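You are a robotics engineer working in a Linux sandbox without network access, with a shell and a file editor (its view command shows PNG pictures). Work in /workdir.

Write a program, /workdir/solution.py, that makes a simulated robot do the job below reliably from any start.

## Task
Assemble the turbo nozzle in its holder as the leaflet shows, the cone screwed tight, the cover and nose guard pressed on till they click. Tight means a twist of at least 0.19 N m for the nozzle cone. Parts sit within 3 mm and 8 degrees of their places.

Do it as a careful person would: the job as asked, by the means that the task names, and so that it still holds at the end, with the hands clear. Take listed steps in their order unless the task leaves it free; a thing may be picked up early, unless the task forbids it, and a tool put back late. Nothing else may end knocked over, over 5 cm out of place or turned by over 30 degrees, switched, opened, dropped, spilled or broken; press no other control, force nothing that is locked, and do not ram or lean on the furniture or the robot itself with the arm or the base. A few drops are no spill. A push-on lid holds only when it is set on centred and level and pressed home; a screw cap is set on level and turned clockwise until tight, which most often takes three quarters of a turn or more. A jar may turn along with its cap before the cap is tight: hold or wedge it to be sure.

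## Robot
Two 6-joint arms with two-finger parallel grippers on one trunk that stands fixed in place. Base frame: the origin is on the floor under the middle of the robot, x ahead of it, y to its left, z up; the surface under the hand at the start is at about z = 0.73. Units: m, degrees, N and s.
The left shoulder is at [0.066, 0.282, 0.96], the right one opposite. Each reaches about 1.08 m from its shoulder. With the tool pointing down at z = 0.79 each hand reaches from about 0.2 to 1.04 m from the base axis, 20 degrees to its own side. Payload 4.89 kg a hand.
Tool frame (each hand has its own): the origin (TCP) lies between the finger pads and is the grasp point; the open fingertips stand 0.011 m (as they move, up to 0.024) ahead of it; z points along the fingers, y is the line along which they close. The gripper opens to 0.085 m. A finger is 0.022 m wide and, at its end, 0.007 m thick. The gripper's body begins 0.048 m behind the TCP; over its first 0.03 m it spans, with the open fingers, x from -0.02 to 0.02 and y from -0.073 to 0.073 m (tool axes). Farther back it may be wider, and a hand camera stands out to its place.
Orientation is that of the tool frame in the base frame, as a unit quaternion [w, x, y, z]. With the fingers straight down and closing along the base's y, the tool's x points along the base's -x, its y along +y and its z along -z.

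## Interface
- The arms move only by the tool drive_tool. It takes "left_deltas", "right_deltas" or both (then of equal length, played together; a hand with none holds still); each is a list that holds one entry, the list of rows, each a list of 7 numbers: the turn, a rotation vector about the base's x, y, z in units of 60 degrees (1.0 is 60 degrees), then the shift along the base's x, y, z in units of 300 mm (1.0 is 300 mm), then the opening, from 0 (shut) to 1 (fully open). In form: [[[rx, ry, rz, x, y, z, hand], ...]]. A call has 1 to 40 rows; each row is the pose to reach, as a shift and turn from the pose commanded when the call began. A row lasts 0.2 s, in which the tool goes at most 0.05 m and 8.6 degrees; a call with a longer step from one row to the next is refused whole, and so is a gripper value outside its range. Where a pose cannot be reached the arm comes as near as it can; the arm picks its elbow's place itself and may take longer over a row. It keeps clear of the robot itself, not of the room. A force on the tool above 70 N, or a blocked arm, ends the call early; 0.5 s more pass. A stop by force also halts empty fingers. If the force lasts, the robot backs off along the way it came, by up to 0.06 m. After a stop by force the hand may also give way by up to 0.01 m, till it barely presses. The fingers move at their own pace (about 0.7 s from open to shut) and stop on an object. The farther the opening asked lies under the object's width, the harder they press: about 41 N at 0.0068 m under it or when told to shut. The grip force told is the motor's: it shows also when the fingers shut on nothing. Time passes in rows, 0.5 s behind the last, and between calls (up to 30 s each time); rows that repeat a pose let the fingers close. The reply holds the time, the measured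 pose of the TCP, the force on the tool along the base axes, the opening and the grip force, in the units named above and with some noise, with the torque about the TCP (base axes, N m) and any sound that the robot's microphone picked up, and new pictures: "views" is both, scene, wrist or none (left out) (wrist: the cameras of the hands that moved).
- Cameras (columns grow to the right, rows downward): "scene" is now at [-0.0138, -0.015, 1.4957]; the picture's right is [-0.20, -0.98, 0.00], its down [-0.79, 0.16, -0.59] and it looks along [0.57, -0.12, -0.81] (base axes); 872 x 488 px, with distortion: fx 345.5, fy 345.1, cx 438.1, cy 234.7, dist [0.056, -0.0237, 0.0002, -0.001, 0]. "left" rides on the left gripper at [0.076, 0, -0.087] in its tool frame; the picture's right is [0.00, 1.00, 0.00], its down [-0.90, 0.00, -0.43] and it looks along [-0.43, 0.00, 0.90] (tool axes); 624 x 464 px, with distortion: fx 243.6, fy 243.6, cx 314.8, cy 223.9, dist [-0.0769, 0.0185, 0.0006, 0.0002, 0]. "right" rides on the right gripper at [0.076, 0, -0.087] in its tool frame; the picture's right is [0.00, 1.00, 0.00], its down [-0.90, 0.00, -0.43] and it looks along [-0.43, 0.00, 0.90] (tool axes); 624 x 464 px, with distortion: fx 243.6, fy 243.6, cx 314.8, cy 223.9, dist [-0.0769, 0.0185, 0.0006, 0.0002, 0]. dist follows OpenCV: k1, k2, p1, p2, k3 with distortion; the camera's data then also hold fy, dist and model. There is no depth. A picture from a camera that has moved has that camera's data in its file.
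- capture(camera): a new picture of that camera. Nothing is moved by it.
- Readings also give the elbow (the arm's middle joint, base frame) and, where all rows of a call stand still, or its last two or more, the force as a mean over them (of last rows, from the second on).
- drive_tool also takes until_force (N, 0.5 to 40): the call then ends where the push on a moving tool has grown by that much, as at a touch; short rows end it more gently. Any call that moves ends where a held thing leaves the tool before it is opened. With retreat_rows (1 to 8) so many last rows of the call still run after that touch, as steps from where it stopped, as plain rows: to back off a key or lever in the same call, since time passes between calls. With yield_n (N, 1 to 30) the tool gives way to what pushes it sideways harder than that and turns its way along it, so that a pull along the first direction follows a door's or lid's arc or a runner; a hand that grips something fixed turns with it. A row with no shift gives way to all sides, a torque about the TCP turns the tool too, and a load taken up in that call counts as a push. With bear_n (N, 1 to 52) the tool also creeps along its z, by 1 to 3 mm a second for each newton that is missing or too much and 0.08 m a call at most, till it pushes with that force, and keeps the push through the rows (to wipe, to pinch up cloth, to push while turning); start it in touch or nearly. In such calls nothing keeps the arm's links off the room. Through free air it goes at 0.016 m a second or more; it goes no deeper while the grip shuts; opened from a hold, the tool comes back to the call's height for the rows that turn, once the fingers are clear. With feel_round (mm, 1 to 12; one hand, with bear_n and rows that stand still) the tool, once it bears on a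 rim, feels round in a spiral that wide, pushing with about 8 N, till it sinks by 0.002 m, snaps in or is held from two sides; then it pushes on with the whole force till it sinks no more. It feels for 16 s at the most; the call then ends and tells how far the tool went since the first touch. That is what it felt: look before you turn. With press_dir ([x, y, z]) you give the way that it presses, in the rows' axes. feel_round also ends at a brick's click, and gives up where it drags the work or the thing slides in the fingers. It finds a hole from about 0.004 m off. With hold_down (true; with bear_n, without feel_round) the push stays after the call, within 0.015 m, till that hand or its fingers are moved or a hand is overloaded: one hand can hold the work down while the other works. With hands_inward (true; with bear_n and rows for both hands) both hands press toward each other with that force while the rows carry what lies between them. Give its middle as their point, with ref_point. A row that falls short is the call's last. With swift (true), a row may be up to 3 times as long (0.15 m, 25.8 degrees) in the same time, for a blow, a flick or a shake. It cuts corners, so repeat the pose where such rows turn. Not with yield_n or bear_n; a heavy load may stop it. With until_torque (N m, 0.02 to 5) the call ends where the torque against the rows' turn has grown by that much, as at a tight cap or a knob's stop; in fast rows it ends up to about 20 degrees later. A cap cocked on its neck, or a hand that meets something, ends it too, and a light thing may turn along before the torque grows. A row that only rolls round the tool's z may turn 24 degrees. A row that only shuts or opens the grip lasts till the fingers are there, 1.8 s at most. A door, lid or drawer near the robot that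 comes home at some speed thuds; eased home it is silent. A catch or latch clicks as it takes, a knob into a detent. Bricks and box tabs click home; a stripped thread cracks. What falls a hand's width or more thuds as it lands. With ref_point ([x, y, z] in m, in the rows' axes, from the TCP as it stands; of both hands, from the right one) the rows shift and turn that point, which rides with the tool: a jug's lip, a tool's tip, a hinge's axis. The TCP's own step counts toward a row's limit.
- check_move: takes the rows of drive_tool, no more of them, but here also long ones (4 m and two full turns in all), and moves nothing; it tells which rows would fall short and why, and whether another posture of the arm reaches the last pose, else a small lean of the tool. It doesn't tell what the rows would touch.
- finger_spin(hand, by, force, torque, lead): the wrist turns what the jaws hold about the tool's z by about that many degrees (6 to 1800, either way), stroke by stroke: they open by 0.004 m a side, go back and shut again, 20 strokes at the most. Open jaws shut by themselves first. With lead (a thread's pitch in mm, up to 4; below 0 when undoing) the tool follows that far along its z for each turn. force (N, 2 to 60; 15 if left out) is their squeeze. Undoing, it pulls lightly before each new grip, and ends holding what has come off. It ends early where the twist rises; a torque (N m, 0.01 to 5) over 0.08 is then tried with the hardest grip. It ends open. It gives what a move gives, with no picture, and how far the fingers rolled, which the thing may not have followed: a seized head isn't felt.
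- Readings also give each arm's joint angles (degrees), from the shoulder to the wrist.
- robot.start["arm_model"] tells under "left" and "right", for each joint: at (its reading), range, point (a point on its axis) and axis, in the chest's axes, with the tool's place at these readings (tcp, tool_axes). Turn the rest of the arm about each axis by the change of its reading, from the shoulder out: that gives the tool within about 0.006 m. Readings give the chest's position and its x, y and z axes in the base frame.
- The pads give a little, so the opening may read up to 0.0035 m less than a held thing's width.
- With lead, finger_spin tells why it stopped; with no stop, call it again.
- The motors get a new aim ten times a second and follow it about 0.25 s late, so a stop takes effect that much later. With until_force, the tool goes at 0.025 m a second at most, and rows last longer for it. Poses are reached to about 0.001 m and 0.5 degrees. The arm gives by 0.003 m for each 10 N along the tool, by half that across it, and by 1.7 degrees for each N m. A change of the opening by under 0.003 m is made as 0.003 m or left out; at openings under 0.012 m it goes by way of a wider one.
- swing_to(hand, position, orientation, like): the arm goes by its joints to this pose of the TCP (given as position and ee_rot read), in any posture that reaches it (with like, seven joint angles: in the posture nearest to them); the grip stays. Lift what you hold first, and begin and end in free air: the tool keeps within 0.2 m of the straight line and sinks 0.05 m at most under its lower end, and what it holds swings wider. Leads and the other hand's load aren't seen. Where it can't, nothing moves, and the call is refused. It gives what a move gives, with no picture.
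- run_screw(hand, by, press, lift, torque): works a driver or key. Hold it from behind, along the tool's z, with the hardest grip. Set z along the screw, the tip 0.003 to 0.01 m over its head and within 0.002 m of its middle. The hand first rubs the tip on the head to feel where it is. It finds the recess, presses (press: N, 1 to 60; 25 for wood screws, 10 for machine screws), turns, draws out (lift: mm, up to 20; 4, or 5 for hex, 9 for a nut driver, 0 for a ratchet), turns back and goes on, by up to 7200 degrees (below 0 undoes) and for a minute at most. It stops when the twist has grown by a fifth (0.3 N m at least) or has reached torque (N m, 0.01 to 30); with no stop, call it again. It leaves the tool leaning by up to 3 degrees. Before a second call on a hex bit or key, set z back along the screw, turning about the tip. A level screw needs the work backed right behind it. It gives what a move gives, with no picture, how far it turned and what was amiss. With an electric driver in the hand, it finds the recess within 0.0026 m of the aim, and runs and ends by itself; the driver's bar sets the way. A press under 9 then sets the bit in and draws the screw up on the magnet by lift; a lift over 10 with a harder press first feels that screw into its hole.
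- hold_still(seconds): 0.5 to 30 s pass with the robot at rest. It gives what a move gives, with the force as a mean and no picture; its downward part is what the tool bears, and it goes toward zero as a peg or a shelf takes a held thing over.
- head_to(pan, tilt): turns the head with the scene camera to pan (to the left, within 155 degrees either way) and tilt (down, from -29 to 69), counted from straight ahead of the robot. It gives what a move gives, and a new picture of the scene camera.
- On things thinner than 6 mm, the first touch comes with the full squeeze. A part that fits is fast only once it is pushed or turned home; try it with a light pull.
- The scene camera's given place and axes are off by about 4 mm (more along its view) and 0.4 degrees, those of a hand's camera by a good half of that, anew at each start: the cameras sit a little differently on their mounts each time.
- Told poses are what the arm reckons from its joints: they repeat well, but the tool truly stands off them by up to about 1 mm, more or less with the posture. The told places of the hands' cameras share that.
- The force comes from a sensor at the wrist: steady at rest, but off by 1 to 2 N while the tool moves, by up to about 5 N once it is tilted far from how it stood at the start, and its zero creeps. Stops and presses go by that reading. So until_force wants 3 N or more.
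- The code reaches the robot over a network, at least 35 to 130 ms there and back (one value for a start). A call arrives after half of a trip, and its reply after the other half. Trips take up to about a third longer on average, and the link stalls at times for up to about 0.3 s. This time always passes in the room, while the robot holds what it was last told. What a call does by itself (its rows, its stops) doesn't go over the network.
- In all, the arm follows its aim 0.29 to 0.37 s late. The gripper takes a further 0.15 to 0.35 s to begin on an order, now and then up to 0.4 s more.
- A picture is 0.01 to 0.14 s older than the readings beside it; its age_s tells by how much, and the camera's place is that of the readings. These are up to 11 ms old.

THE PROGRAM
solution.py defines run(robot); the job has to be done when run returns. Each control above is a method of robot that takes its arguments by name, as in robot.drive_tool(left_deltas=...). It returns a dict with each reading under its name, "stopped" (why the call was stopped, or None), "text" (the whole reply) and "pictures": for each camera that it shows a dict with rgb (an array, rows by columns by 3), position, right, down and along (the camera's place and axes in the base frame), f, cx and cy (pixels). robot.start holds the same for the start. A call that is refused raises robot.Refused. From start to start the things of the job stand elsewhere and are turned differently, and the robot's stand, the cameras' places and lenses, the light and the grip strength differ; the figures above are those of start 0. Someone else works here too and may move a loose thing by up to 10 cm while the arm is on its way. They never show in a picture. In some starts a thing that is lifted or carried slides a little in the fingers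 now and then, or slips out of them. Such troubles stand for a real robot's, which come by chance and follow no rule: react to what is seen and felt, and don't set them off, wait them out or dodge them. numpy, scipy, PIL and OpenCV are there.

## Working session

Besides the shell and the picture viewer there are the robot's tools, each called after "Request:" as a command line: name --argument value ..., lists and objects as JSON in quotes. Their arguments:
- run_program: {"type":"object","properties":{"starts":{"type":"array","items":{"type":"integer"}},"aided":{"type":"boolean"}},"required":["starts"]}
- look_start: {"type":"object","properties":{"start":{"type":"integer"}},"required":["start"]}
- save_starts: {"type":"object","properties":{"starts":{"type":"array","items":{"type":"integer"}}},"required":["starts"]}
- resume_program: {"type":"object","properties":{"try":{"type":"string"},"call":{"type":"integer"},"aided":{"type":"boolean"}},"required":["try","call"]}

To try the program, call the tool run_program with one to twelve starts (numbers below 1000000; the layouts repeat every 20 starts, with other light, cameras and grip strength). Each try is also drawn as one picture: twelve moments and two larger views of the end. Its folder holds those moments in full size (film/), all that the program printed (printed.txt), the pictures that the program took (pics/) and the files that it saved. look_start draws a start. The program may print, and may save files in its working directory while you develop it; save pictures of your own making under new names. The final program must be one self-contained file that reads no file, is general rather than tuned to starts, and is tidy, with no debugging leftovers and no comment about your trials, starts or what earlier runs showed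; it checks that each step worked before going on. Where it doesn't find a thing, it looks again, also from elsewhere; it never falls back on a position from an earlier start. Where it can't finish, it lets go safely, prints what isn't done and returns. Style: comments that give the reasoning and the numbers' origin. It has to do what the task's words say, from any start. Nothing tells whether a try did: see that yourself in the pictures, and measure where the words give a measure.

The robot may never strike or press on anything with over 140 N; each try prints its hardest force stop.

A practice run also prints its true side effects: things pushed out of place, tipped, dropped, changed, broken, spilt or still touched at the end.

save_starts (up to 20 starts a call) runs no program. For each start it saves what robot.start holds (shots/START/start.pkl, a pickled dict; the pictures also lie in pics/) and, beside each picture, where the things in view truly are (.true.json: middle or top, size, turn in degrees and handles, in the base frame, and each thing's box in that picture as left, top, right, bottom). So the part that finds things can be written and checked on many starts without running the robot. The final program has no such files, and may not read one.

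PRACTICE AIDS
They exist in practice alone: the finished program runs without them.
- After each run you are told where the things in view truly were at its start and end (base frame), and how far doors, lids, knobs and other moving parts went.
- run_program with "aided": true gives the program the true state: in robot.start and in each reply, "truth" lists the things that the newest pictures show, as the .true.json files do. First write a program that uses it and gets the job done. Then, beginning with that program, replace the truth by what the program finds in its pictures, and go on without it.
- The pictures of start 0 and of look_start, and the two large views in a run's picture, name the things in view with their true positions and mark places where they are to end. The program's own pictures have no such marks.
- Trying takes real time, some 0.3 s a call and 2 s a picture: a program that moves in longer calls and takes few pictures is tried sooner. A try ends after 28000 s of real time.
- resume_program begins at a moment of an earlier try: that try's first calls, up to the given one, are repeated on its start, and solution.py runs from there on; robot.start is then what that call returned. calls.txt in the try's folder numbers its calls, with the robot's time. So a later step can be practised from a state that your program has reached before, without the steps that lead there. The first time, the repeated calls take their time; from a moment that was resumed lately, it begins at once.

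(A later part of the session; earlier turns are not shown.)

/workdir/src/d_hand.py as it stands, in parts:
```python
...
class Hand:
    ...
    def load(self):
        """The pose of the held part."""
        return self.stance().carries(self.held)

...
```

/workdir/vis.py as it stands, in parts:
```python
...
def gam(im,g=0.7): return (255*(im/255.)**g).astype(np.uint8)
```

```bash
cd /workdir; cat src/d_hand.py src/e_bench.py
```

```text
# ---------------------------------------------------------------- the hands

# The hand camera's place and axes in the tool frame, as the task gives them.
MOUNT_PLACE = np.array([0.0755, 0.0, -0.0875])
MOUNT_AXES = Rotation.from_euler("xyz", [-25.44, 0, 90], degrees=True).as_matrix()
FINGER_ROW = 240  # from this row down, a hand's picture may show its own fingers
FULL_OPEN = 0.085


def fingertip(opening):
    """How far the fingertips stand ahead of the TCP: the linkage draws them back as it opens."""
    return np.interp(opening, [0.025, 0.051, 0.07, FULL_OPEN], [0.024, 0.0209, 0.0165, 0.0108])


class Stance:
    """A pose of the tool. At yaw 0 and pitch 0 the fingers point down and the camera is on the robot's side.
    A positive pitch swings the fingers toward the camera's side, which puts the camera on top."""

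    def __init__(self, point, yaw, pitch=0.0):
        self.point, self.yaw, self.pitch = np.array(point, float), yaw, pitch
        self.axes = turn(UP, yaw) @ turn([0, 1, 0], pitch) @ np.diag([-1.0, 1.0, -1.0])

    def shifted(self, by):
        return Stance(self.point + by, self.yaw, self.pitch)

    def at_height(self, z):
        return self.shifted(UP * (z - self.point[2]))

    def turned(self, by):
        return Stance(self.point, self.yaw + by, self.pitch)

    def differs(self, other):
        return np.linalg.norm(other.point - self.point) > MM or abs(other.yaw - self.yaw) + abs(other.pitch - self.pitch) > 1

    def toward(self, other, share):
        return Stance(self.point + share * (other.point - self.point), self.yaw + share * (other.yaw - self.yaw),
                      self.pitch + share * (other.pitch - self.pitch))

    def carries(self, held):
        """The pose in the base frame of what has the given pose in the tool frame."""
        return held.moved(self.point, self.axes)

    def holds(self, pose):
        """The pose in the tool frame of what has the given pose in the base frame."""
        return pose.moved(-self.point, self.axes.T, self.point)


class Hand:
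    def __init__(self, robot, side):
        self.robot, self.side = robot, side
        self.inward = 1 if side == "right" else -1
        self.shoulder = np.add(robot.start["arm_model"][side]["point"][0], robot.start["chest position"])
        self.read(robot.start)
        self.aim = Stance(self.point, wrap(bearing(self.axes[:, 1]) - 90))  # the pose last commanded
        self.asked = min(self.opening, FULL_OPEN)
        self.mount_error = np.zeros(6)
        self.nozzle = None  # where the nozzle's axis meets the bench, as this arm reckons it
        self.part = self.held = None  # the part in the fingers, and its pose in the tool frame
        self.width = 0.0  # how wide that part is between the pads when it is not squeezed

    def read(self, reply):
        self.reply = reply
        self.point, self.force, self.torque, rotation, self.opening, self.squeeze = (
            np.array(reply[f"{self.side}_{name}"])
            for name in ("position", "force", "torque", "ee_rot", "opening", "grasp_force"))
        self.axes = Rotation.from_quat(np.roll(rotation, -1)).as_matrix()

    def stance(self, yaw=None):
        """The measured stance; its yaw is counted on from the commanded one, or the one given."""
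        yaw = self.aim.yaw if yaw is None else yaw
        return Stance(self.point, yaw + wrap(bearing(self.axes[:, 1]) - 90 - yaw),
                      np.degrees(np.arctan2(self.axes[2, 0], -self.axes[2, 2])))

    def heard(self):
        return " ".join(line for line in self.reply["text"].splitlines() if "heard" in line)

    def view(self):
        """The picture that came with the last move."""
        picture = self.reply["pictures"][self.side]
        axes = camera_axes(picture)
        eye = self.point + axes @ MOUNT_AXES.T @ MOUNT_PLACE
        return View(picture, eye, axes, FINGER_ROW).nudged(self.mount_error)

    def move(self, goal=None, opening=None, step=0.045, degrees=8.0, look=False, settle=2, **stops):
        """Goes straight to a stance, in rows of the given size. Tells whether a touch or a twist ended the move."""
        start, goal = self.aim, goal or self.aim
        if opening is not None:
            self.asked = float(np.clip(opening, 0.0, FULL_OPEN))
        rows = max(np.linalg.norm(goal.point - start.point) / step,
                   np.hypot(goal.yaw - start.yaw, goal.pitch - start.pitch) / degrees)
        # Free moves begin and end softly, which takes half as many rows again; feeling moves keep their pace.
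        shares = np.linspace(0, 1, int(rows * (1 if stops else 1.6)) + 2)[1:]
        shares = shares if stops else 0.5 - 0.5 * np.cos(np.pi * shares)
        path = [start.toward(goal, share) for share in shares] + [goal] * (0 if stops else settle)
        for first in range(0, len(path), 40):
            if self.drive(path[first:first + 40], look and (stops or first + 40 >= len(path)), stops):
                return True
        return False

    def drive(self, path, look, stops):
        start, goal = self.aim, path[-1]
        rows = [[*Rotation.from_matrix(each.axes @ start.axes.T).as_rotvec(degrees=True) / 60,
                 *(each.point - start.point) / 0.3, self.asked / FULL_OPEN] for each in path]
        deltas = {f"{self.side}_deltas": [np.array(rows).tolist()]}
        self.read(self.robot.drive_tool(views="wrist" if look else "none", **deltas, **stops))
        stopped = self.reply["stopped"]
        if "out of reach" in self.reply["text"]:
            stopped, stops = "out of reach", {}
        if stopped or "bear_n" in stops:
            # The robot itself changed the commanded pose; go on from where the tool is.
            self.aim = self.stance((start.yaw + goal.yaw) / 2)
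        elif np.linalg.norm(self.force) < 2.5 and len(path) > 4 and not stops:
            # In free air the tool scatters about the commanded pose, so the readings keep the reckoning of it true.
            self.aim = goal.shifted(0.3 * (self.point - goal.point))
        else:
            self.aim = goal
        if self.part and (self.squeeze < 5 or "left the tool" in (stopped or "")):
            raise Mishap("it slipped out of the fingers")
        if stopped and not stops:
            raise Mishap(f"the {self.side} arm was stopped: {stopped}")
        return bool(stopped)

    def feel(self, goal, force):
        """Goes slowly toward a stance. Tells whether something stopped the hand short of it."""
        for _ in range(2):  # the sensor's error may end a move too, but a real touch does so twice
            self.move(goal, step=3 * MM, until_force=force)
            if np.linalg.norm(self.point - goal.point) < 1.7 * MM:
                return False
        return True

    def shut_on(self, part, pose, width):
        """Shuts the fingers on a part that is so wide between them, and makes sure that they hold it."""
        held, least, self.width = self.stance().holds(pose), min(width, part.squashed), width
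        self.move(opening=least - 0.009, settle=0)  # the jaws give their whole force from 0.0068 m under a width
        note('shut', part.name, self.opening, self.squeeze, self.force)  # DBG
        if self.squeeze < 10 or not least - 0.005 < self.opening < width + 0.004:
            raise Mishap("the fingers did not get hold of it")
        # The jaws centre it between them; across them it stays where it was seen.
        self.part, self.held = part, held.moved(-part.middle(held) * [0, 1, 0])

    def let_go(self, opening):
        self.part = self.held = None
        self.move(opening=opening, settle=0)

    def load(self):
        """The pose of the held part."""
        return self.stance().carries(self.held)

    def wrist(self, stance):
        """The three housings of the wrist, or None if the stance is out of reach. Lengths from arm_model:
        0.242 m from the TCP to the wrist, 0.1 m between its axes, 0.134 m aside, 0.817 m of arm."""
        last = stance.point - 0.242 * stance.axes[:, 2]
        out = last - self.shoulder
        azimuth = bearing(out) - self.inward * np.degrees(np.arcsin(min(1.0, 0.134 / np.hypot(*out[:2]))))
        aside = heading(azimuth + 90)
        ahead = unit(np.cross(stance.axes[:, 2], aside))
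        middle = last - 0.1 * ahead
        first = middle - 0.134 * self.inward * aside
        roll = max(abs(stance.yaw - azimuth), angle(ahead, -stance.axes[:, 0]))  # its joint ends at 175 degrees
        if 0.25 < np.linalg.norm(first - self.shoulder) < 0.805 and roll < 165:
            return np.array([first, middle, last])
        return None

    def bubbles(self, stance, opening):
        """Spheres (x, y, z, radius) that enclose the hand and the wrist, or None if the stance is out of reach.
        Those under 0.014 m are the fingers. Sizes from the task and from pictures of the hand."""
        wrist = self.wrist(stance)
        if wrist is None:
            return None
        half, tip = opening / 2 / MM, fingertip(opening) / MM
        side = np.array([(x, half + 3.5, tip - 4, 4.5) for x in (-7, 0, 7)]
                        + [(-6, half + 4, tip - 13, 6), (6, half + 4, tip - 13, 6), (0, half + 7, tip - 26, 12),
                           (0, half + 17, -22, 16), (0, 52, -58, 21), (0, 20, -62, 22), (76, 10, -94, 20)])
        rest = [(-40, 0, -95, 20), (45, 0, -105, 18), (0, 0, -112, 40), (0, 0, -155, 42), (0, 0, -195, 45)]
        local = np.vstack([np.hstack([side, side * [1, -1, 1, 1]]).reshape(-1, 4), rest]) * MM
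        hand = np.c_[stance.point + local[:, :3] @ stance.axes.T, local[:, 3]]
        return np.vstack([hand, np.c_[wrist, np.full(3, 0.06)]])


# ---------------------------------------------------------------- the workplace

class Bench:
    """What is known to stand where, and how to get a hand past it."""

    MARGIN = 12 * MM  # kept to everything on the way: the errors of a far look, and the arm cutting corners

    def __init__(self, view, nozzle):
        self.nozzle = nozzle  # where the nozzle's axis meets the bench
        self.yaw, self.leaflet = self.find_leaflet(view, nozzle)
        self.back, self.left = heading(self.yaw), heading(self.yaw + 90)
        self.loose = {}  # part: the pose in which it was last seen
        self.fitted = []

    @staticmethod
    def find_leaflet(view, nozzle):
        """The bearing and distance of the leaflet's foot: the nearest long, straight step from bench to paper."""
        depths, yaws = np.arange(0.04, 0.35, 3 * MM), np.arange(-70, 71)
        across = np.arange(-0.17, 0.17, 5 * MM)
        rises = []
        for yaw in yaws:
            points = nozzle + heading(yaw) * depths[:, None, None] + heading(yaw + 90) * across[:, None]
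            strip = cv2.blur(view.read(view.paper, view.project(points)), (1, 3))
            rises.append(np.median(np.roll(strip, -2, 0) - np.roll(strip, 2, 0), axis=1)[2:-2])
        rises = np.array(rises, np.float32)
        lines = np.argwhere((rises == cv2.dilate(rises, np.ones((31, 9)))) & (rises >= 0.6 * rises.max()))
        yaw, depth = lines[lines[:, 1].argmin()]
        return float(yaws[yaw]), depths[2 + depth] - 8 * MM  # the paper's white begins a little above its foot

    def spot(self, back, left):
        return self.nozzle + back * self.back + left * self.left

    def plausible(self, spots):
        """How well a loose part of this job may lie at spots: before the leaflet, and the nearer the better."""
        distance = apart(spots, self.nozzle)
        return ((spots - self.nozzle) @ self.back < self.leaflet) * (distance > 0.024) * (1 - ramp(distance, 0.27, 0.45))

    def add(self, part):
        self.fitted.append(part)
        self.loose.pop(part, None)

    def stack(self):
        """Points on the nozzle as far as it is built."""
        return np.vstack([part.cloud(Pose(self.nozzle + part.home * UP)) for part in [BODY] + self.fitted])

    def clutter(self, but=None, floor=0.0):
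        """The points of everything on the bench that stand higher than the floor, but for one part."""
        # The holder, measured in the pictures: a plate of 100 by 70 mm, two bolt heads, and a boss of 60 mm.
        plate = [self.spot(back, left) + 4 * MM * UP
                 for back in np.linspace(-0.035, 0.035, 19) for left in np.linspace(-0.05, 0.05, 26)]
        points = [plate, self.stack()]
        points += [self.spot(0, left) + 0.005 * circle(8) + 0.009 * UP for left in (-0.042, 0.042)]
        points += [self.nozzle + r * circle(40) + z * UP for r, z in ((0.03, 0.01), (0.03, 0.016), (0.024, 0.016))]
        points += [part.cloud(pose) for part, pose in self.loose.items() if part is not but]
        points = np.vstack(points)
        return cKDTree(points[points[:, 2] > floor])

    def room(self, hand, stance, opening, clutter, load=None, landing=False):
        """The least gap between the hand, with its load, and anything else; -1 where the stance is out of reach.
        When landing, fingers and load may touch the bench top, and the rest may come near it, as it is well known."""
        bubbles = hand.bubbles(stance, opening)
        if bubbles is None:
            return -1.0
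        if load is not None:
            bubbles = np.vstack([bubbles, np.c_[stance.point + load @ stance.axes.T, np.zeros(len(load))]])
        centres, radii = bubbles[:, :3], bubbles[:, 3]
        back, left, up = ((centres - self.nozzle) @ np.c_[self.back, self.left, UP]).T
        # The leaflet leans back by 27 degrees, and the wall stands at least 0.19 m behind its foot.
        paper = np.minimum((self.leaflet - back) * 0.89 + up * 0.45, self.leaflet + 0.19 - back)
        # Farther to the side than this job's parts lie, the things of other jobs stand, up to 0.08 m tall.
        ground = np.where(radii < 0.014, up, up - 0.08 * ramp(abs(left), 0.25, 0.37))
        if landing:
            ground = np.where(radii < 0.014, np.inf, ground + 6 * MM)
        return (np.minimum(np.minimum(paper, ground), clutter.query(centres)[0]) - radii).min()

    def route(self, hand, goal, opening):
        """Stances that lead to the goal: up, across with the fingers down, and down, no higher than needs be."""
        clutter = self.clutter(but=hand.part)
        load = hand.part.cloud(hand.held) if hand.part else None
        best = 0.0, None
        for level in min(hand.aim.point[2], goal.point[2]) + np.arange(0, 0.3, 0.01):
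            first, last = (each.at_height(max(level, each.point[2])) for each in (hand.aim, goal))
            way = [first, Stance(first.point, first.yaw), Stance(last.point, last.yaw), last]
            room = self.MARGIN
            for a, b in zip(way, way[1:]):
                count = 2 + int(np.linalg.norm(b.point - a.point) / 0.015 + np.hypot(b.yaw - a.yaw, b.pitch - a.pitch) / 10)
                for share in np.linspace(0, 1, count):
                    if room > best[0]:
                        room = min(room, self.room(hand, a.toward(b, share), opening, clutter, load))
            if room > best[0]:
                best = room, way + [goal]
            if room >= self.MARGIN:
                break
        if best[1] is None:
            raise Mishap(f"there is no clear way for the {hand.side} hand")
        return best[1]

    def travel(self, hand, goal, opening=None, look=False):
        """Takes a hand to a stance. The fingers go to the new opening once they are up."""
        width = hand.opening if opening is None else max(opening, hand.opening)
        *way, goal = self.route(hand, goal, width)
        for i, stance in enumerate(way):
            if hand.aim.differs(stance) and stance.differs(goal):
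                hand.move(stance, opening if i else None, settle=0)
        hand.move(goal, opening, look=look)

    def perch(self, hand, stance, opening):
        """The stance, raised as far as it takes to be clear of everything; None where it is out of reach."""
        clutter = self.clutter()
        for rise in np.arange(0, 0.15, 0.01):
            if self.room(hand, stance.shifted(rise * UP), opening, clutter) >= self.MARGIN:
                return stance.shifted(rise * UP)
        return None
```

```bash
cd /workdir; sed -n 1,420p src/f_job.py
```

```text
# ---------------------------------------------------------------- the job

PITCHES = -45, 62  # beyond these, the camera or the housing opposite it comes too near the bench
SLANTS = 0, -20, 20, -40, -45, -34, 57, 62, 51, 45  # pitches to take a part at for turning it, the handiest first
GAPE = 0.012  # how much wider than a part the fingers come down: six times the error of a close look
# How far above its seat a part rests till it is fastened: four turns of a 1.5 mm thread, or the bead of a snap.
TRAVEL = {"drop": 0.0, "screw": 6 * MM, "snap": 1.2 * MM}
SEATED = 2.5 * MM  # the task allows 3 mm, and the nearest rim on which a part could stand is 4 mm up
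# Overviews as (back, left, height, yaw) from the nozzle. The first round sees the whole place from two sides;
# the others look from elsewhere and lower, behind the nozzle and out to the bench's edges.
OVERVIEWS = [[(0.04, 0, 0.27, 0), (-0.15, 0, 0.27, 0), (-0.04, 0.12, 0.27, 90), (-0.04, -0.12, 0.27, -90)],
             [(0.05, 0.13, 0.19, 40), (0.05, -0.13, 0.19, -40), (-0.12, -0.15, 0.19, -110), (-0.12, 0.15, 0.19, 110),
              (-0.22, 0, 0.19, 0)],
             [(0, 0.28, 0.25, 0), (-0.22, 0.2, 0.25, 0), (-0.22, -0.15, 0.25, 0), (0.04, 0, 0.17, 130),
              (0.04, 0, 0.17, -130)]]


def righting(held):
    """The pitch of the hand at which a held part is upright."""
    return np.degrees(np.arctan2(held.axis[0], -held.axis[2]))


def pad_offset(part, held, before, after):
    """The shift of the TCP from a part's waist, in tool axes, for turning it between two pitches of the hand.
    The pads are 22 mm wide, so beside a small part a corner of them meets the bench. They must clear it when they
    take the part and have half of its widest stretch between them; then they let it go from as low as they can."""
    tips = np.stack(np.meshgrid(np.arange(-15, 15, 0.5), [0], np.arange(-12, 12, 0.5)), -1).reshape(-1, 3) * MM
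    widest = part.section[part.section[:, 0] == part.radius, 1]
    line = held.at(np.linspace(widest.min(), widest.max(), 30))
    share = ((abs(line[:, 0] - tips[:, :1]) < 0.011) & (line[:, 2] < tips[:, 2:])).mean(1)
    corner = []
    for pitch in (before, after):
        stance = Stance(np.zeros(3), 0, pitch)
        corner.append(tips @ stance.axes[2] - 0.011 * abs(stance.axes[2, 0]) - part.lowest(stance.carries(held)) - MM)
    cost = (corner[0] < 0) + np.maximum(0.5 - share, 0) + np.maximum(-corner[1], 0)
    cost += 0.05 * np.linalg.norm(tips - [0, 0, 0.011], axis=1)
    return tips[cost.argmin()] - [0, 0, fingertip(2 * part.radius)]


class Job:
    def __init__(self, robot):
        self.robot = robot
        self.hands = [Hand(robot, side) for side in ("left", "right")]
        self.hand = None  # the one at work; the other is parked
        self.bench = None
        self.leads = {}  # part: poses in which it may be, the likeliest first

    # ------------------------------------------------------------ getting ready

    def park(self, hand):
        """Beside the work and above the leaflet, where the arm hides nothing from the head."""
        goal = Stance([0.38, -0.55 * hand.inward, BENCH + 0.32], 0)
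        if hand is self.hand and self.bench:
            self.bench.travel(hand, goal)
        else:
            hand.move(hand.aim.at_height(goal.point[2]), settle=0)
            hand.move(goal, settle=0)

    def use(self, hand):
        if self.hand not in (None, hand):
            self.park(self.hand)
        self.hand = hand

    def use_nearest(self, spot):
        """Changes hands only where the one at work would have to stretch."""
        self.use(min(self.hands, key=lambda hand: max(apart(hand.shoulder, spot), 0.8) + 0.01 * (hand is not self.hand)))

    def find_holder(self):
        """The head finds brass on a dark plate; a hand then makes sure of it, from above the leaflet's top."""
        for hand in self.hands:
            self.park(hand)
        for pan in (0, 35, -35):
            picture = self.robot.head_to(pan=pan, tilt=48)["pictures"]["scene"]
            scene = View(picture, picture["position"], camera_axes(picture))
            leads = []
            for merit, pose in search(BODY, [scene], BENCH + BODY.home, lambda spots: apart(spots, 0) < 0.9):
                plate = scene.project(pose.foot - 0.018 * UP + 0.03 * circle(24))
                leads.append((merit * scene.read(scene.colours["black"], plate[None]).mean(), pose))
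            note('holder leads', [(round(m, 2), p.foot) for m, p in sorted(leads, key=lambda lead: -lead[0])[:3]])  # DBG
            for _, pose in sorted(leads, key=lambda lead: -lead[0])[:3]:
                self.use_nearest(pose.foot)
                stance = Stance(pose.foot - 0.08 * unit(pose.foot - self.hand.shoulder), 0).at_height(BENCH + 0.31)
                if self.hand.wrist(stance) is None:
                    continue
                self.hand.move(stance, 0.06, look=True)
                likeness, near = match(BODY, [self.hand.view()], pose.foot, 0.025)
                note('holder', likeness, near.foot)  # DBG
                if likeness > BODY.sure:
                    self.bench = Bench(scene, pose.foot - BODY.home * UP)
                    self.bench.nozzle = near.foot - BODY.home * UP
                    return
        raise Mishap("the holder with the inlet body was not found")

    def calibrate(self, hand):
        """Looks at the body from several sides, which tells both where it is and how the camera sits on the hand.
        Tells whether that worked."""
        self.use(hand)
        bench, views = self.bench, []
        body = Pose(bench.nozzle + BODY.home * UP)
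        # Two views have it off the picture's middle, which shows the camera's roll; all have it clear of the fingers.
        for yaw, pitch, x, y in ((0, 0, 0, 0), (-90, 0, 0, 0), (-90, 28, 0, 0), (-50, 0, 0.035, 0.05),
                                 (50, 0, 0.035, -0.05), (90, 28, 0, 0), (90, 0, 0, 0), (30, -20, 0, 0)):
            stance = Stance(body.at(BODY.height), bench.yaw / 2 + yaw, pitch)
            views += self.look_from([stance.shifted(-stance.axes @ [x, y, 0.042])], 0.06)
        if len(views) < 4:
            return False
        body, error = refine(BODY, body, views, [8, 8, 0.7, 0, 0, 0], mount=True)
        likeness = [view.nudged(error).likeness(BODY, body)[0] for view in views]
        note('calibrated', hand.side, len(views), np.array(likeness), (body.foot - BODY.home * UP) * 1e3, error[:3] * 1e3, np.degrees(error[3:]))  # DBG
        if min(likeness) < BODY.sure:
            return False
        hand.mount_error = error
        hand.nozzle = bench.nozzle = body.foot - BODY.home * UP
        return True

    def get_ready(self):
        self.find_holder()
        # The nearer hand comes last, as it then goes on with the work.
        farthest_first = sorted(self.hands, key=lambda hand: -apart(hand.shoulder, self.bench.nozzle))
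        self.hands = [hand for hand in farthest_first if self.calibrate(hand) or self.calibrate(hand)]
        if not self.hands:
            raise Mishap("the inlet body could not be measured")
        self.use_nearest(self.bench.nozzle)

    # ------------------------------------------------------------ finding parts

    def look_from(self, stances, opening):
        """A list of the view from the first of the stances that the hand can get to, or an empty one."""
        for stance in stances:
            perch = self.bench.perch(self.hand, stance, opening)
            if perch:
                self.bench.travel(self.hand, perch, opening, look=True)
                return [self.hand.view()]
        return []

    def look_at(self, part, pose):
        """Two close views, about at right angles, of a part that may have this pose; fewer if it is out of reach."""
        self.use_nearest(pose.foot)
        ahead = Stance(part.middle(pose), self.bench.yaw / 2).at_height(part.cloud(pose)[:, 2].max() + 0.04)
        side = 90 if self.hand.aim.yaw > ahead.yaw else -90
        return [view for turns in ((side, -side), (0, 30, -30))
                for view in self.look_from(map(ahead.turned, turns), 2 * part.radius + 0.02)]

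    def survey(self, overviews):
        """Looks over the bench and notes where each loose part may be."""
        bench, hand, views = self.bench, self.hand, []
        for back, left, height, yaw in overviews:
            stance = Stance(bench.spot(back, left) + height * UP, bench.yaw + yaw)
            nearer = np.arange(0, 0.2, 0.02)[:, None] * unit(hand.shoulder - stance.point)
            views += self.look_from(map(stance.shifted, nearer), 0.06)
        for view in views:
            view.blank(bench.stack())
        # The gaudy ones first: once known, they can't be taken for the grey ones.
        order = ["red", "yellow", "blue", "green", "black", "white", "steel"]
        for part in sorted(PARTS[len(bench.fitted):], key=lambda part: order.index(part.paint[0][0])):
            found = search(part, views, hand.nozzle[2], bench.plausible)
            self.leads[part] = [pose for merit, pose in found if merit > max(0.4 * part.sure, 0.5 * found[0][0])][:3]
            note('survey', part.name, [(round(m, 2), (part.middle(p)[:2] * 1e3).round(), round(p.tilt)) for m, p in found[:2]], truth(hand, part))  # DBG
            if self.leads[part]:
                bench.loose[part] = self.leads[part][0]
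            if found and found[0][0] > part.sure:
                for view in views:
                    view.blank(part.cloud(found[0][1]))

    def look_closely(self, part, guess):
        """The exact pose of a part; None if it is not there."""
        views = self.look_at(part, guess)
        if len(views) < 2:
            return None
        spot = np.r_[part.middle(guess)[:2], self.hand.nozzle[2]]
        likeness, pose = locate(part, views, spot, 0.015)
        note('seen', part.name, round(likeness, 2), part.middle(pose) * 1e3, 'tilt', round(pose.tilt), round(bearing(pose.axis)), 'dz', round((part.lowest(pose) - spot[2]) * 1e3, 1), truth(self.hand, part))  # DBG
        pose = pose.moved(UP * (spot[2] - part.lowest(pose)))
        if likeness < 2 * part.sure and self.bench.clutter(but=part).query(part.cloud(pose))[0].min() < 0.01:
            # It is next to something and fits none too well: it may lean on that, or lie on the holder.
            propped = locate(part, views, spot, 0.015, rise=0.018)
            note('propped', round(propped[0], 2), part.middle(propped[1]) * 1e3, 'tilt', round(propped[1].tilt), round(bearing(propped[1].axis)))  # DBG
            if propped[0] > 1.25 * max(likeness, part.sure):
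                return propped[1]
        return pose if likeness > part.sure else None

    def find(self, part):
        for overviews in OVERVIEWS + [None]:
            while self.leads.get(part):
                pose = self.look_closely(part, self.leads[part].pop(0))
                if pose:
                    self.bench.loose[part] = pose
                    return pose
            if overviews:
                self.survey(overviews)
        raise Mishap("it is nowhere to be seen")

    # ------------------------------------------------------------ handling

    def roomiest(self, options, clutter, load=None):
        """Of (stance, width between the fingers, ...) in the order of preference, the first with room enough to come
        down, else the roomiest. None if all overlap something by more than the spheres stand off the real hand."""
        best = -1.5 * MM, None
        for option in options:
            stance, width = option[:2]
            room = min(self.bench.room(self.hand, stance.shifted(rise * UP), width + GAPE, clutter, load, landing=True)
                       for rise in (0, 0.02, 0.05))
            if room >= self.bench.MARGIN:
                return option
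            best = max(best, (room, option), key=lambda each: each[0])
        return best[1]

    def roomiest_grip(self, part, pose, options):
        return self.roomiest(options, self.bench.clutter(but=part, floor=part.lowest(pose)))

    def grip_to_fit(self, part, pose):
        """The grip from above in which an upright part goes onto the nozzle: (stance, width), or None."""
        ahead = Stance(pose.at(part.height - part.bite) + fingertip(part.width) * UP, self.bench.yaw / 2)
        return self.roomiest_grip(part, pose, [(ahead.turned(yaw), part.width) for yaw in sorted(range(-90, 91, 15), key=abs)])

    def grip_to_turn(self, part, pose, tilt):
        """A grip across a part's axis from which the wrist can bring it to a tilt: (stance, width, the pitch that
        does it), or None."""
        yaws = bearing(pose.axis) + np.arange(-360, 361, 180) if 4 < pose.tilt < 176 else np.arange(-180, 181, 30)
        options = []
        for pitch, yaw, lean in itertools.product(SLANTS, sorted(yaws, key=abs), {tilt, -tilt, tilt + 180 * part.either_way}):
            stance = Stance(pose.at(part.waist), yaw, pitch)
            held = stance.holds(pose)
            after = wrap(righting(held) + lean)
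            if PITCHES[0] - 1 < after < PITCHES[1] + 1:
                options.append((stance.shifted(stance.axes @ pad_offset(part, held, pitch, after)), 2 * part.radius, after))
        return self.roomiest_grip(part, pose, options)

    def grip_to_shift(self, part, pose):
        """Any grip from above that keeps off what the part lies against: (stance, width, pitch), or None."""
        middle, across = part.middle(pose), bearing(pose.axis)
        middle[2] = max(part.lowest(pose) + 1.5 * MM, middle[2] - 0.011)  # where the fingertips go
        ways = [(yaw, 2 * part.radius) for yaw in across + np.arange(-180, 180, 180 if 4 < pose.tilt < 176 else 15)]
        if 75 < pose.tilt < 105:
            ways += [(across + yaw, part.height) for yaw in (-90, 90)]
        return self.roomiest_grip(part, pose, [
            (Stance(middle + aside * heading(yaw) + (rise + fingertip(width)) * UP, wrap(yaw)), width, 0)
            for rise in (0, 3.5 * MM) for aside in (0, 5 * MM, -5 * MM) for yaw, width in ways])

    def take(self, part, pose, grip):
        """Lowers the open fingers round a part and shuts them."""
        if grip is None:
            raise Mishap("the fingers have no room beside it")
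        (stance, width), hand = grip[:2], self.hand
        above = self.bench.perch(hand, stance, width + GAPE)
        if above is None:
            raise Mishap("the hand can't get over it")
        self.bench.travel(hand, above, width + GAPE)
        if hand.feel(stance, 6):
            raise Mishap("the fingers met something on the way down")
        hand.move(stance)
        hand.shut_on(part, pose, width)

    def release(self):
        hand = self.hand
        self.bench.loose[hand.part] = hand.load()
        hand.let_go(hand.width + GAPE)

    def placing(self, spot, yaw, pitch):
        """The stance in which the held part rests on a spot."""
        stance, part = Stance(np.zeros(3), yaw, pitch), self.hand.part
        pose = stance.carries(self.hand.held)
        return stance.shifted(spot - np.r_[part.middle(pose)[:2], part.lowest(pose)])

    def free_spots(self, part):
        """Spots in front of the holder, away from the bench's edges and from the other parts, the best first."""
        spots = np.array([self.bench.spot(back, left) for back in (-0.11, -0.15, -0.19)
                          for left in (0, 0.05, -0.05, 0.1, -0.1)])
        spots[:, 2] = self.hand.nozzle[2]
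        gaps = self.bench.clutter(but=part).query(spots + 0.01 * UP)[0]
        return spots[np.argsort(-np.minimum(gaps, 0.06), kind="stable")][:8]

    def set_down(self, pitch, wanted=lambda pose: True):
        """Puts the held part on a free spot, with the hand at this pitch, in a pose that is wanted if there is one."""
        bench, hand, part = self.bench, self.hand, self.hand.part
        yaws = sorted(np.arange(-150, 151, 30), key=lambda yaw: abs(yaw - hand.aim.yaw))
        options = [(self.placing(spot, yaw, pitch), hand.width) for spot in self.free_spots(part) for yaw in yaws]
        around = bench.clutter(but=part), part.cloud(hand.held)
        option = (self.roomiest((each for each in options if wanted(each[0].carries(hand.held))), *around)
                  or self.roomiest(options, *around))
        if option is None:
            raise Mishap("there is no room to put it down")
        stance = option[0]
        bench.travel(hand, stance.shifted(0.018 * UP))
        hand.feel(stance.shifted(-6 * MM * UP), 3)
        note('touch', stance.point * 1e3, round(stance.yaw), round(pitch), (hand.point[2] - stance.point[2]) * 1e3, hand.force)  # DBG
        self.release()
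        self.leads[part] = [bench.loose[part]]

    def stand_up(self, part, pose):
        """One step toward standing free: from upside down to lying, or from lying to standing. Where the slanted
        hand has no room for that, the part is first moved to where it has."""
        tilt = part.rests[1] if pose.tilt > 107 else 0  # the wrist turns it by 107 degrees at the most
        grip = self.grip_to_turn(part, pose, tilt)
        note('turning', grip and (round(grip[0].yaw), grip[0].pitch, round(grip[2])))  # DBG
        if grip:
            self.take(part, pose, grip)
            self.set_down(grip[2])
        else:
            self.take(part, pose, self.grip_to_shift(part, pose))
            self.set_down(0, lambda after: self.grip_to_turn(part, after, tilt))

    def pick_up(self, part):
        """Ends with the part upright in the fingers."""
        for _ in range(6):
            pose = self.find(part)
            grip = pose.tilt < 4 and self.grip_to_fit(part, pose)
            if grip:
                return self.take(part, pose, grip)
            self.stand_up(part, pose)
        raise Mishap("it would not stand up")

    # ------------------------------------------------------------ fitting

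    def gap(self):
        """How far the held part is above its seat."""
        hand = self.hand
        return hand.load().foot[2] - hand.nozzle[2] - hand.part.home

    def allow_for_sliding(self):
        """Looks how far the held part has slid down between the pads since it was taken."""
        hand, part = self.hand, self.hand.part
        slides = np.arange(1, -15, -0.5)[:, None] * MM * UP
        likeness = hand.view().likeness(part, hand.load(), slides)
        note('slid', part.name, -slides[likeness.argmax(), 2] * 1e3, round(likeness.max(), 2), round(likeness[2], 2), hand.opening, truth(hand, part))  # DBG
        if likeness.max() < part.sure / 2:
            raise Mishap("it has shifted in the fingers")
        hand.held = hand.stance().holds(hand.load().moved(slides[likeness.argmax()]))

    def lower_onto_nozzle(self, yaw):
        """Lowers the held part till it bears. Where it stands on a rim instead of going down, it is lifted off and
        tried a little to each side."""
        hand, part = self.hand, self.hand.part
        self.bench.travel(hand, self.placing(hand.nozzle + (part.entry + 0.012) * UP, yaw, righting(hand.held)), look=True)
        self.allow_for_sliding()
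        for aside in np.vstack([np.zeros(3), 0.9 * MM * circle(4), 1.8 * MM * circle(8)]):
            goal = self.placing(hand.nozzle + aside + (part.home - 1.5 * MM) * UP, yaw, righting(hand.held))
            hand.move(goal.at_height(hand.aim.point[2]))
            hand.feel(goal, 4)
            note('bears', round(self.gap() * 1e3, 1), aside * 1e3, (hand.point - goal.point)[:2] * 1e3, hand.force)  # DBG
            if self.gap() < TRAVEL[part.fixing] + SEATED:
                return
            hand.move(hand.aim.shifted(3 * MM * UP))
        raise Mishap("it does not go down onto its place")

    def wound_back(self):
        """The yaw from which the wrist has room for a clockwise stroke of 240 degrees over the nozzle."""
        return bearing(self.hand.nozzle - self.hand.shoulder) + 120

    def screw_tight(self):
        """Turns the held cone clockwise in strokes of the wrist, pressing lightly, till the twist is there."""
        hand, part = self.hand, self.hand.part
        for _ in range(12):  # six strokes take it down its thread
            start = Stance(np.r_[hand.nozzle[:2], hand.point[2]], self.wound_back())
            # It runs with 0.05 N m. The last turn is slower, as a stop takes effect late.
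            stopped = hand.move(start.turned(-240), degrees=8 if self.gap() > 1.6 * MM else 4, bear_n=4, until_torque=0.2)
            note('stroke', round(self.gap() * 1e3, 1), round(hand.aim.yaw), hand.force, hand.torque, hand.opening)  # DBG
            # After a stop the hand springs back, and the body has some play in its holder; so the twist that counts is
            # read at rest. 0.28 N m is well over the 0.19 asked, and the thread bears 0.45.
            for _ in range(15 * stopped):
                hand.move(hand.aim.turned(-2))
                note('  more', round(hand.aim.yaw), hand.torque)  # DBG
                if hand.torque[2] > 0.28:
                    if self.gap() > SEATED:
                        raise Mishap("it jams before it is down")
                    return
            cone = Pose(np.r_[hand.nozzle[:2], hand.load().foot[2]])
            hand.move(hand.aim.shifted(1.2 * MM * UP), settle=0)  # the arm gives that much under the 4 N
            self.release()
            hand.aim = hand.stance()
            hand.move(Stance(cone.at(part.height - part.bite) + fingertip(part.width) * UP, start.yaw), settle=1)
            hand.shut_on(part, cone, part.width)
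        raise Mishap("it does not come tight")

    def press_home(self):
        """Presses in steps of 1.5 mm, some 3 N each, till the part clicks; that takes about 20 N."""
        hand = self.hand
        start, rest = hand.aim, hand.force[2]
        while "snap" not in hand.heard() and hand.force[2] < 35 and start.point[2] - hand.aim.point[2] < 0.025:
            hand.move(hand.aim.shifted(-1.5 * MM * UP), settle=1)
            note('  press', round(self.gap() * 1e3, 1), hand.force, hand.heard())  # DBG
        clicked = "snap" in hand.heard()
        hand.move(start.at_height(hand.point[2]))
        if not clicked:
            # It may have been home already, and then it holds against a light pull.
            hand.move(hand.aim.shifted(2.5 * MM * UP))
            note('  pull', round(self.gap() * 1e3, 1), hand.force, hand.heard())  # DBG
            if hand.force[2] > rest - 3:
                raise Mishap("it does not click")

    def sits(self, part, views):
        """The pose in which the views show a part upright on the nozzle, at its seat or a little above; else None."""
        pose = Pose(self.hand.nozzle + part.home * UP)
        for view in views:
            view.floor = self.hand.nozzle[2] + (BODY.home + BODY.height) * (part.fixing == "drop")
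        rises = np.arange(-2, 10, 0.5)[:, None] * MM * UP
        likeness = np.mean([view.likeness(part, pose, rises) for view in views], 0)
        pose = refine(part, pose.moved(rises[likeness.argmax()]), views, [0.5, 0.5, 1, 0, 0, 0])[0]
        likeness = np.mean([view.likeness(part, pose) for view in views])
        note('sits', part.name, round(likeness, 2), (pose.foot - self.hand.nozzle - part.home * UP) * 1e3, truth(self.hand, part))  # DBG
        return pose if likeness > part.sure and self.is_down(part, pose) else None

    def is_down(self, part, pose):
        return pose.foot[2] - self.hand.nozzle[2] - part.home < TRAVEL[part.fixing] + SEATED

    def fasten(self, part):
        """Finishes with the held part, which rests in its place."""
        try:
            if part.fixing == "screw":
                self.screw_tight()
            elif part.fixing == "snap":
                self.press_home()
        finally:
            if self.hand.part:
                self.release()  # even after a mishap: half fastened, it must not be pulled at
        if part.fixing == "drop" and not self.sits(part, self.look_at(part, self.bench.loose[part])):
            raise Mishap("it does not sit in its place")
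        self.bench.add(part)
```

```bash
cd /workdir; sed -n 421,900p src/f_job.py; cat devlog2.py
```

```text
    def fit(self, part):
        self.pick_up(part)
        self.lower_onto_nozzle(self.wound_back() if part.fixing == "screw" else self.hand.aim.yaw)
        self.fasten(part)

    # ------------------------------------------------------------ when things go wrong

    def free_hand(self):
        """Puts down what the hand still holds, and raises it over anything that may have fallen."""
        hand = self.hand
        hand.read(self.robot.hold_still(seconds=2))
        hand.aim = hand.stance()
        if hand.part and hand.squeeze > 10:
            try:
                self.set_down(np.clip(righting(hand.held), *PITCHES))
            except Mishap:
                if hand.squeeze > 10:
                    hand.feel(hand.aim.at_height(BENCH), 4)
        hand.let_go(max(hand.opening, hand.width + GAPE))
        hand.move(hand.aim.at_height(max(hand.aim.point[2], BENCH + 0.2)))

    def review(self):
        """Looks at the nozzle: the part in work may have come to rest on it, or have knocked others off.
        Deals with what it finds, and tells whether the nozzle is now known to be in order."""
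        bench, part = self.bench, PARTS[len(self.bench.fitted)]
        self.leads = {}
        bench.loose[part] = Pose(bench.nozzle + part.entry * UP)  # the highest that it can be
        views = self.look_at(part, bench.loose[part])
        del bench.loose[part]
        while True:
            pose = self.sits(part, views)
            if pose and part.fixing == "drop":
                bench.add(part)
                return True
            if pose:
                bench.loose[part] = pose
                grip = Stance(pose.at(part.height - part.bite) + fingertip(part.width) * UP, self.hand.aim.yaw)
                self.take(part, pose, (grip, part.width))
                self.fasten(part)
                return True
            likeness, pose = locate(part, views, self.hand.nozzle + part.home * UP, 0.012, part.entry - part.home + 0.004)
            note('askew', part.name, round(likeness, 2), part.middle(pose) * 1e3, round(pose.tilt), round(bearing(pose.axis)), truth(self.hand, part))  # DBG
            if likeness > 1.4 * part.sure:
                bench.loose[part] = pose
                self.stand_up(part, pose)
                return False
            if not bench.fitted or bench.fitted[-1].fixing != "drop" or self.sits(bench.fitted[-1], views):
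                return True
            part = bench.fitted.pop()

    def assemble(self):
        bench, mishaps, in_order = self.bench, collections.Counter(), True
        while len(bench.fitted) < len(PARTS):
            part = PARTS[len(bench.fitted)]
            try:
                if in_order:
                    self.fit(part)
                else:
                    mishaps[part] += 1
                    self.free_hand()
                    in_order = self.review()
            except (Mishap, self.robot.Refused) as mishap:
                print(f"{part.name}: {mishap}")
                note('MISHAP', part.name, mishap)  # DBG
                in_order = False
            if mishaps[part] > 10:
                raise Mishap(f"the {part.name} keeps going wrong")

    def withdraw(self):
        if self.hand:
            self.free_hand()
            self.park(self.hand)


def run(robot):
    job = Job(robot)
    for steps in ([job.get_ready, job.assemble], [job.withdraw]):
        try:
            for step in steps:
                step()
        except (Mishap, robot.Refused) as mishap:
            print(f"Stopped: {mishap}.")
    missing = [part.name for part in PARTS[len(job.bench.fitted) if job.bench else 0:]]
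    print("Not fitted: " + ", ".join(missing) + "." if missing else "The nozzle is assembled.")
# ---- development harness ----
import pickle as _pk
_NOTES=[]; _R=[None]
np.set_printoptions(precision=2,suppress=True,linewidth=250,legacy='1.25')
def note(*a): _NOTES.append('[%d] '%(len(_R[0].log)-1)+' '.join(('%.4g'%x if isinstance(x,(float,np.floating)) else str(x)) for x in a))
def truth(hand,part):
    if "truth" not in hand.reply: return ""
    t=[t for t in hand.reply.get('truth',[]) if t['name']==part.name]
    if not t: return ''
    s='T(%d %d %d t%d y%d)'%(*np.round(np.array(t[0]['centre'])*1e3),t[0]['tilt'],t[0]['yaw'])
    if hand.part is part:
        p=hand.stance().carries(hand.held); s+=' off%s dt%.0f'%((hand.axes.T@(np.array(t[0]['centre'])-part.middle(p))*1e3).round(),t[0]['tilt']-p.tilt)
    return s
class _Log:
    def __init__(s,r): s._r=r; s.start=r.start; s.Refused=r.Refused; s.log=[('start',{},r.start)]
    def __getattr__(s,n):
        f=getattr(s._r,n)
        def g(**k):
            try: v=f(**k)
            except s.Refused as e:
                s.log.append((n,k,{'refused':str(e)})); note('REFUSED',e); raise
            s.log.append((n,k,v))
            h=[l for l in v['text'].split('\n') if 'heard' in l]
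            if h and 'snap' not in h[0]: note('SOUND',h)
            return v
        return g
_run0=run
def run(robot):
    r=_R[0]=_Log(robot)
    try: _run0(r)
    except Exception:
        import traceback; e=traceback.format_exc(); note(e); print('CRASH',e.strip().split('\n')[-1])
    finally:
        _pk.dump(r.log,open('log.pkl','wb')); open('notes.txt','w').write('\n'.join(_NOTES)+'\n')
```

```bash
cd /workdir; cat dv.py; cat lg.py; ls runs/030_start22 runs/030_start22/pics | head -100; cat runs/030_start22/printed.txt
```

```text
import pickle,json,glob,time,sys
for f in ('a_geom','b_parts','c_sight','d_hand','e_bench'): exec(open(f'/workdir/src/{f}.py').read())
import vis
np.set_printoptions(precision=2,suppress=True,linewidth=220)
LAY=json.load(open('/workdir/layouts.json'))
FLANGE=BODY.home
PN={p.name.split()[-1]:p for p in PARTS}
def hview(d,h,err=np.zeros(6)):
    p=d['pictures'][h]; ax=camera_axes(p)
    return View(p,np.array(d[h+'_position'])+ax@MOUNT_AXES.T@MOUNT_PLACE,ax,FINGER_ROW).nudged(err)
def overlay(v,solid,pose,half=None,n=300,c=None):
    c=solid.middle(pose) if c is None else c; half=half or .8*max(solid.height,2*solid.radius)
    u=v.project(c); r=half/v.pixel(c); k=n/2/r
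    M=np.array([[k,0,n/2-k*u[0]],[0,k,n/2-k*u[1]]])
    im=cv2.warpAffine(vis.gam(v.lens['rgb'][:,:,::-1].copy(),.75),M,(n,n),flags=cv2.INTER_CUBIC)
    for q in v.outline(solid,pose)[1]: cv2.circle(im,tuple(np.round((M[:,:2]@q+M[:,2])).astype(int).tolist()),1,(255,0,255),-1)
    return im
def label(im,t): cv2.putText(im,t,(3,14),0,.45,(0,255,0),1); return im
import pickle,sys,numpy as np,glob
np.set_printoptions(precision=1,suppress=True,linewidth=220)
log=pickle.load(open(glob.glob(f'runs/{sys.argv[1]}*/log.pkl')[0],'rb'))
for i in range(int(sys.argv[2]),int(sys.argv[3])+1):
    n,k,d=log[i]
    h='left' if 'left_deltas' in k else 'right'
    rows=k.get(h+'_deltas',[[]])[0]
    if 'refused' in d: print(i,n,d); continue
    print(i,n,h,len(rows),np.array(rows[-1])*[60,60,60,300,300,300,85] if rows else '',{a:b for a,b in k.items() if 'deltas' not in a and a!='views'},'t',d['time_s'],np.array(d[h+'_position'])*1e3,'op',d[h+'_opening'],d[h+'_grasp_force'],'F',d[h+'_force'],'Tz',d[h+'_torque'][2],d['stopped'] or '',[l for l in d['text'].split('\n') if 'heard' in l] or '')
runs/030_start22:
calls.txt
film
film.png
log.pkl
notes.txt
pics
printed.txt
solution.py

runs/030_start22/pics:
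000_left.json
000_left.png
000_right.json
000_right.png
000_scene.json
000_scene.png
006_scene.json
006_scene.png
007_left.json
007_left.png
009_left.json
009_left.png
010_left.json
010_left.png
013_left.json
013_left.png
016_left.json
016_left.png
017_left.json
017_left.png
020_left.json
020_left.png
023_left.json
023_left.png
025_left.json
025_left.png
030_right.json
030_right.png
032_right.json
032_right.png
035_right.json
035_right.png
037_right.json
037_right.png
039_right.json
039_right.png
042_right.json
042_right.png
045_right.json
045_right.png
047_right.json
047_right.png
050_right.json
050_right.png
051_right.json
051_right.png
053_right.json
053_right.png
054_right.json
054_right.png
056_right.json
056_right.png
058_right.json
058_right.png
066_right.json
066_right.png
072_right.json
072_right.png
074_right.json
074_right.png
075_right.json
075_right.png
077_right.json
077_right.png
085_right.json
085_right.png
091_right.json
091_right.png
092_right.json
092_right.png
094_right.json
094_right.png
095_right.json
095_right.png
103_right.json
103_right.png
109_right.json
109_right.png
110_right.json
110_right.png
113_right.json
113_right.png
114_right.json
114_right.png
122_right.json
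122_right.png
126_right.json
126_right.png
128_right.json
nozzle cover: it slipped out of the fingers
The nozzle is assembled.
```

```bash
cd /workdir; cat > t_held.py <<'E'
from dv import *
out=[]
for run,calls in (('030_start22',[48,63,78,94,127,226,250]),('030_start23',[46,61,77,92,122,189,212])):
    log=pickle.load(open(f'runs/{run}/log.pkl','rb'))
    row=[]
    for i in calls:
        n,k,d=log[i]
        h='left' if 'left_deltas' in k else 'right'
        im=d['pictures'][h]['rgb'][180:400,215:415,::-1]
        row.append(cv2.resize(vis.gam(im.copy(),.75),None,fx=1.3,fy=1.3,interpolation=cv2.INTER_CUBIC))
    out.append(np.hstack(row))
cv2.imwrite('v/held.png',np.vstack(out))
E
python3 t_held.py
```

```text
(no output)
```

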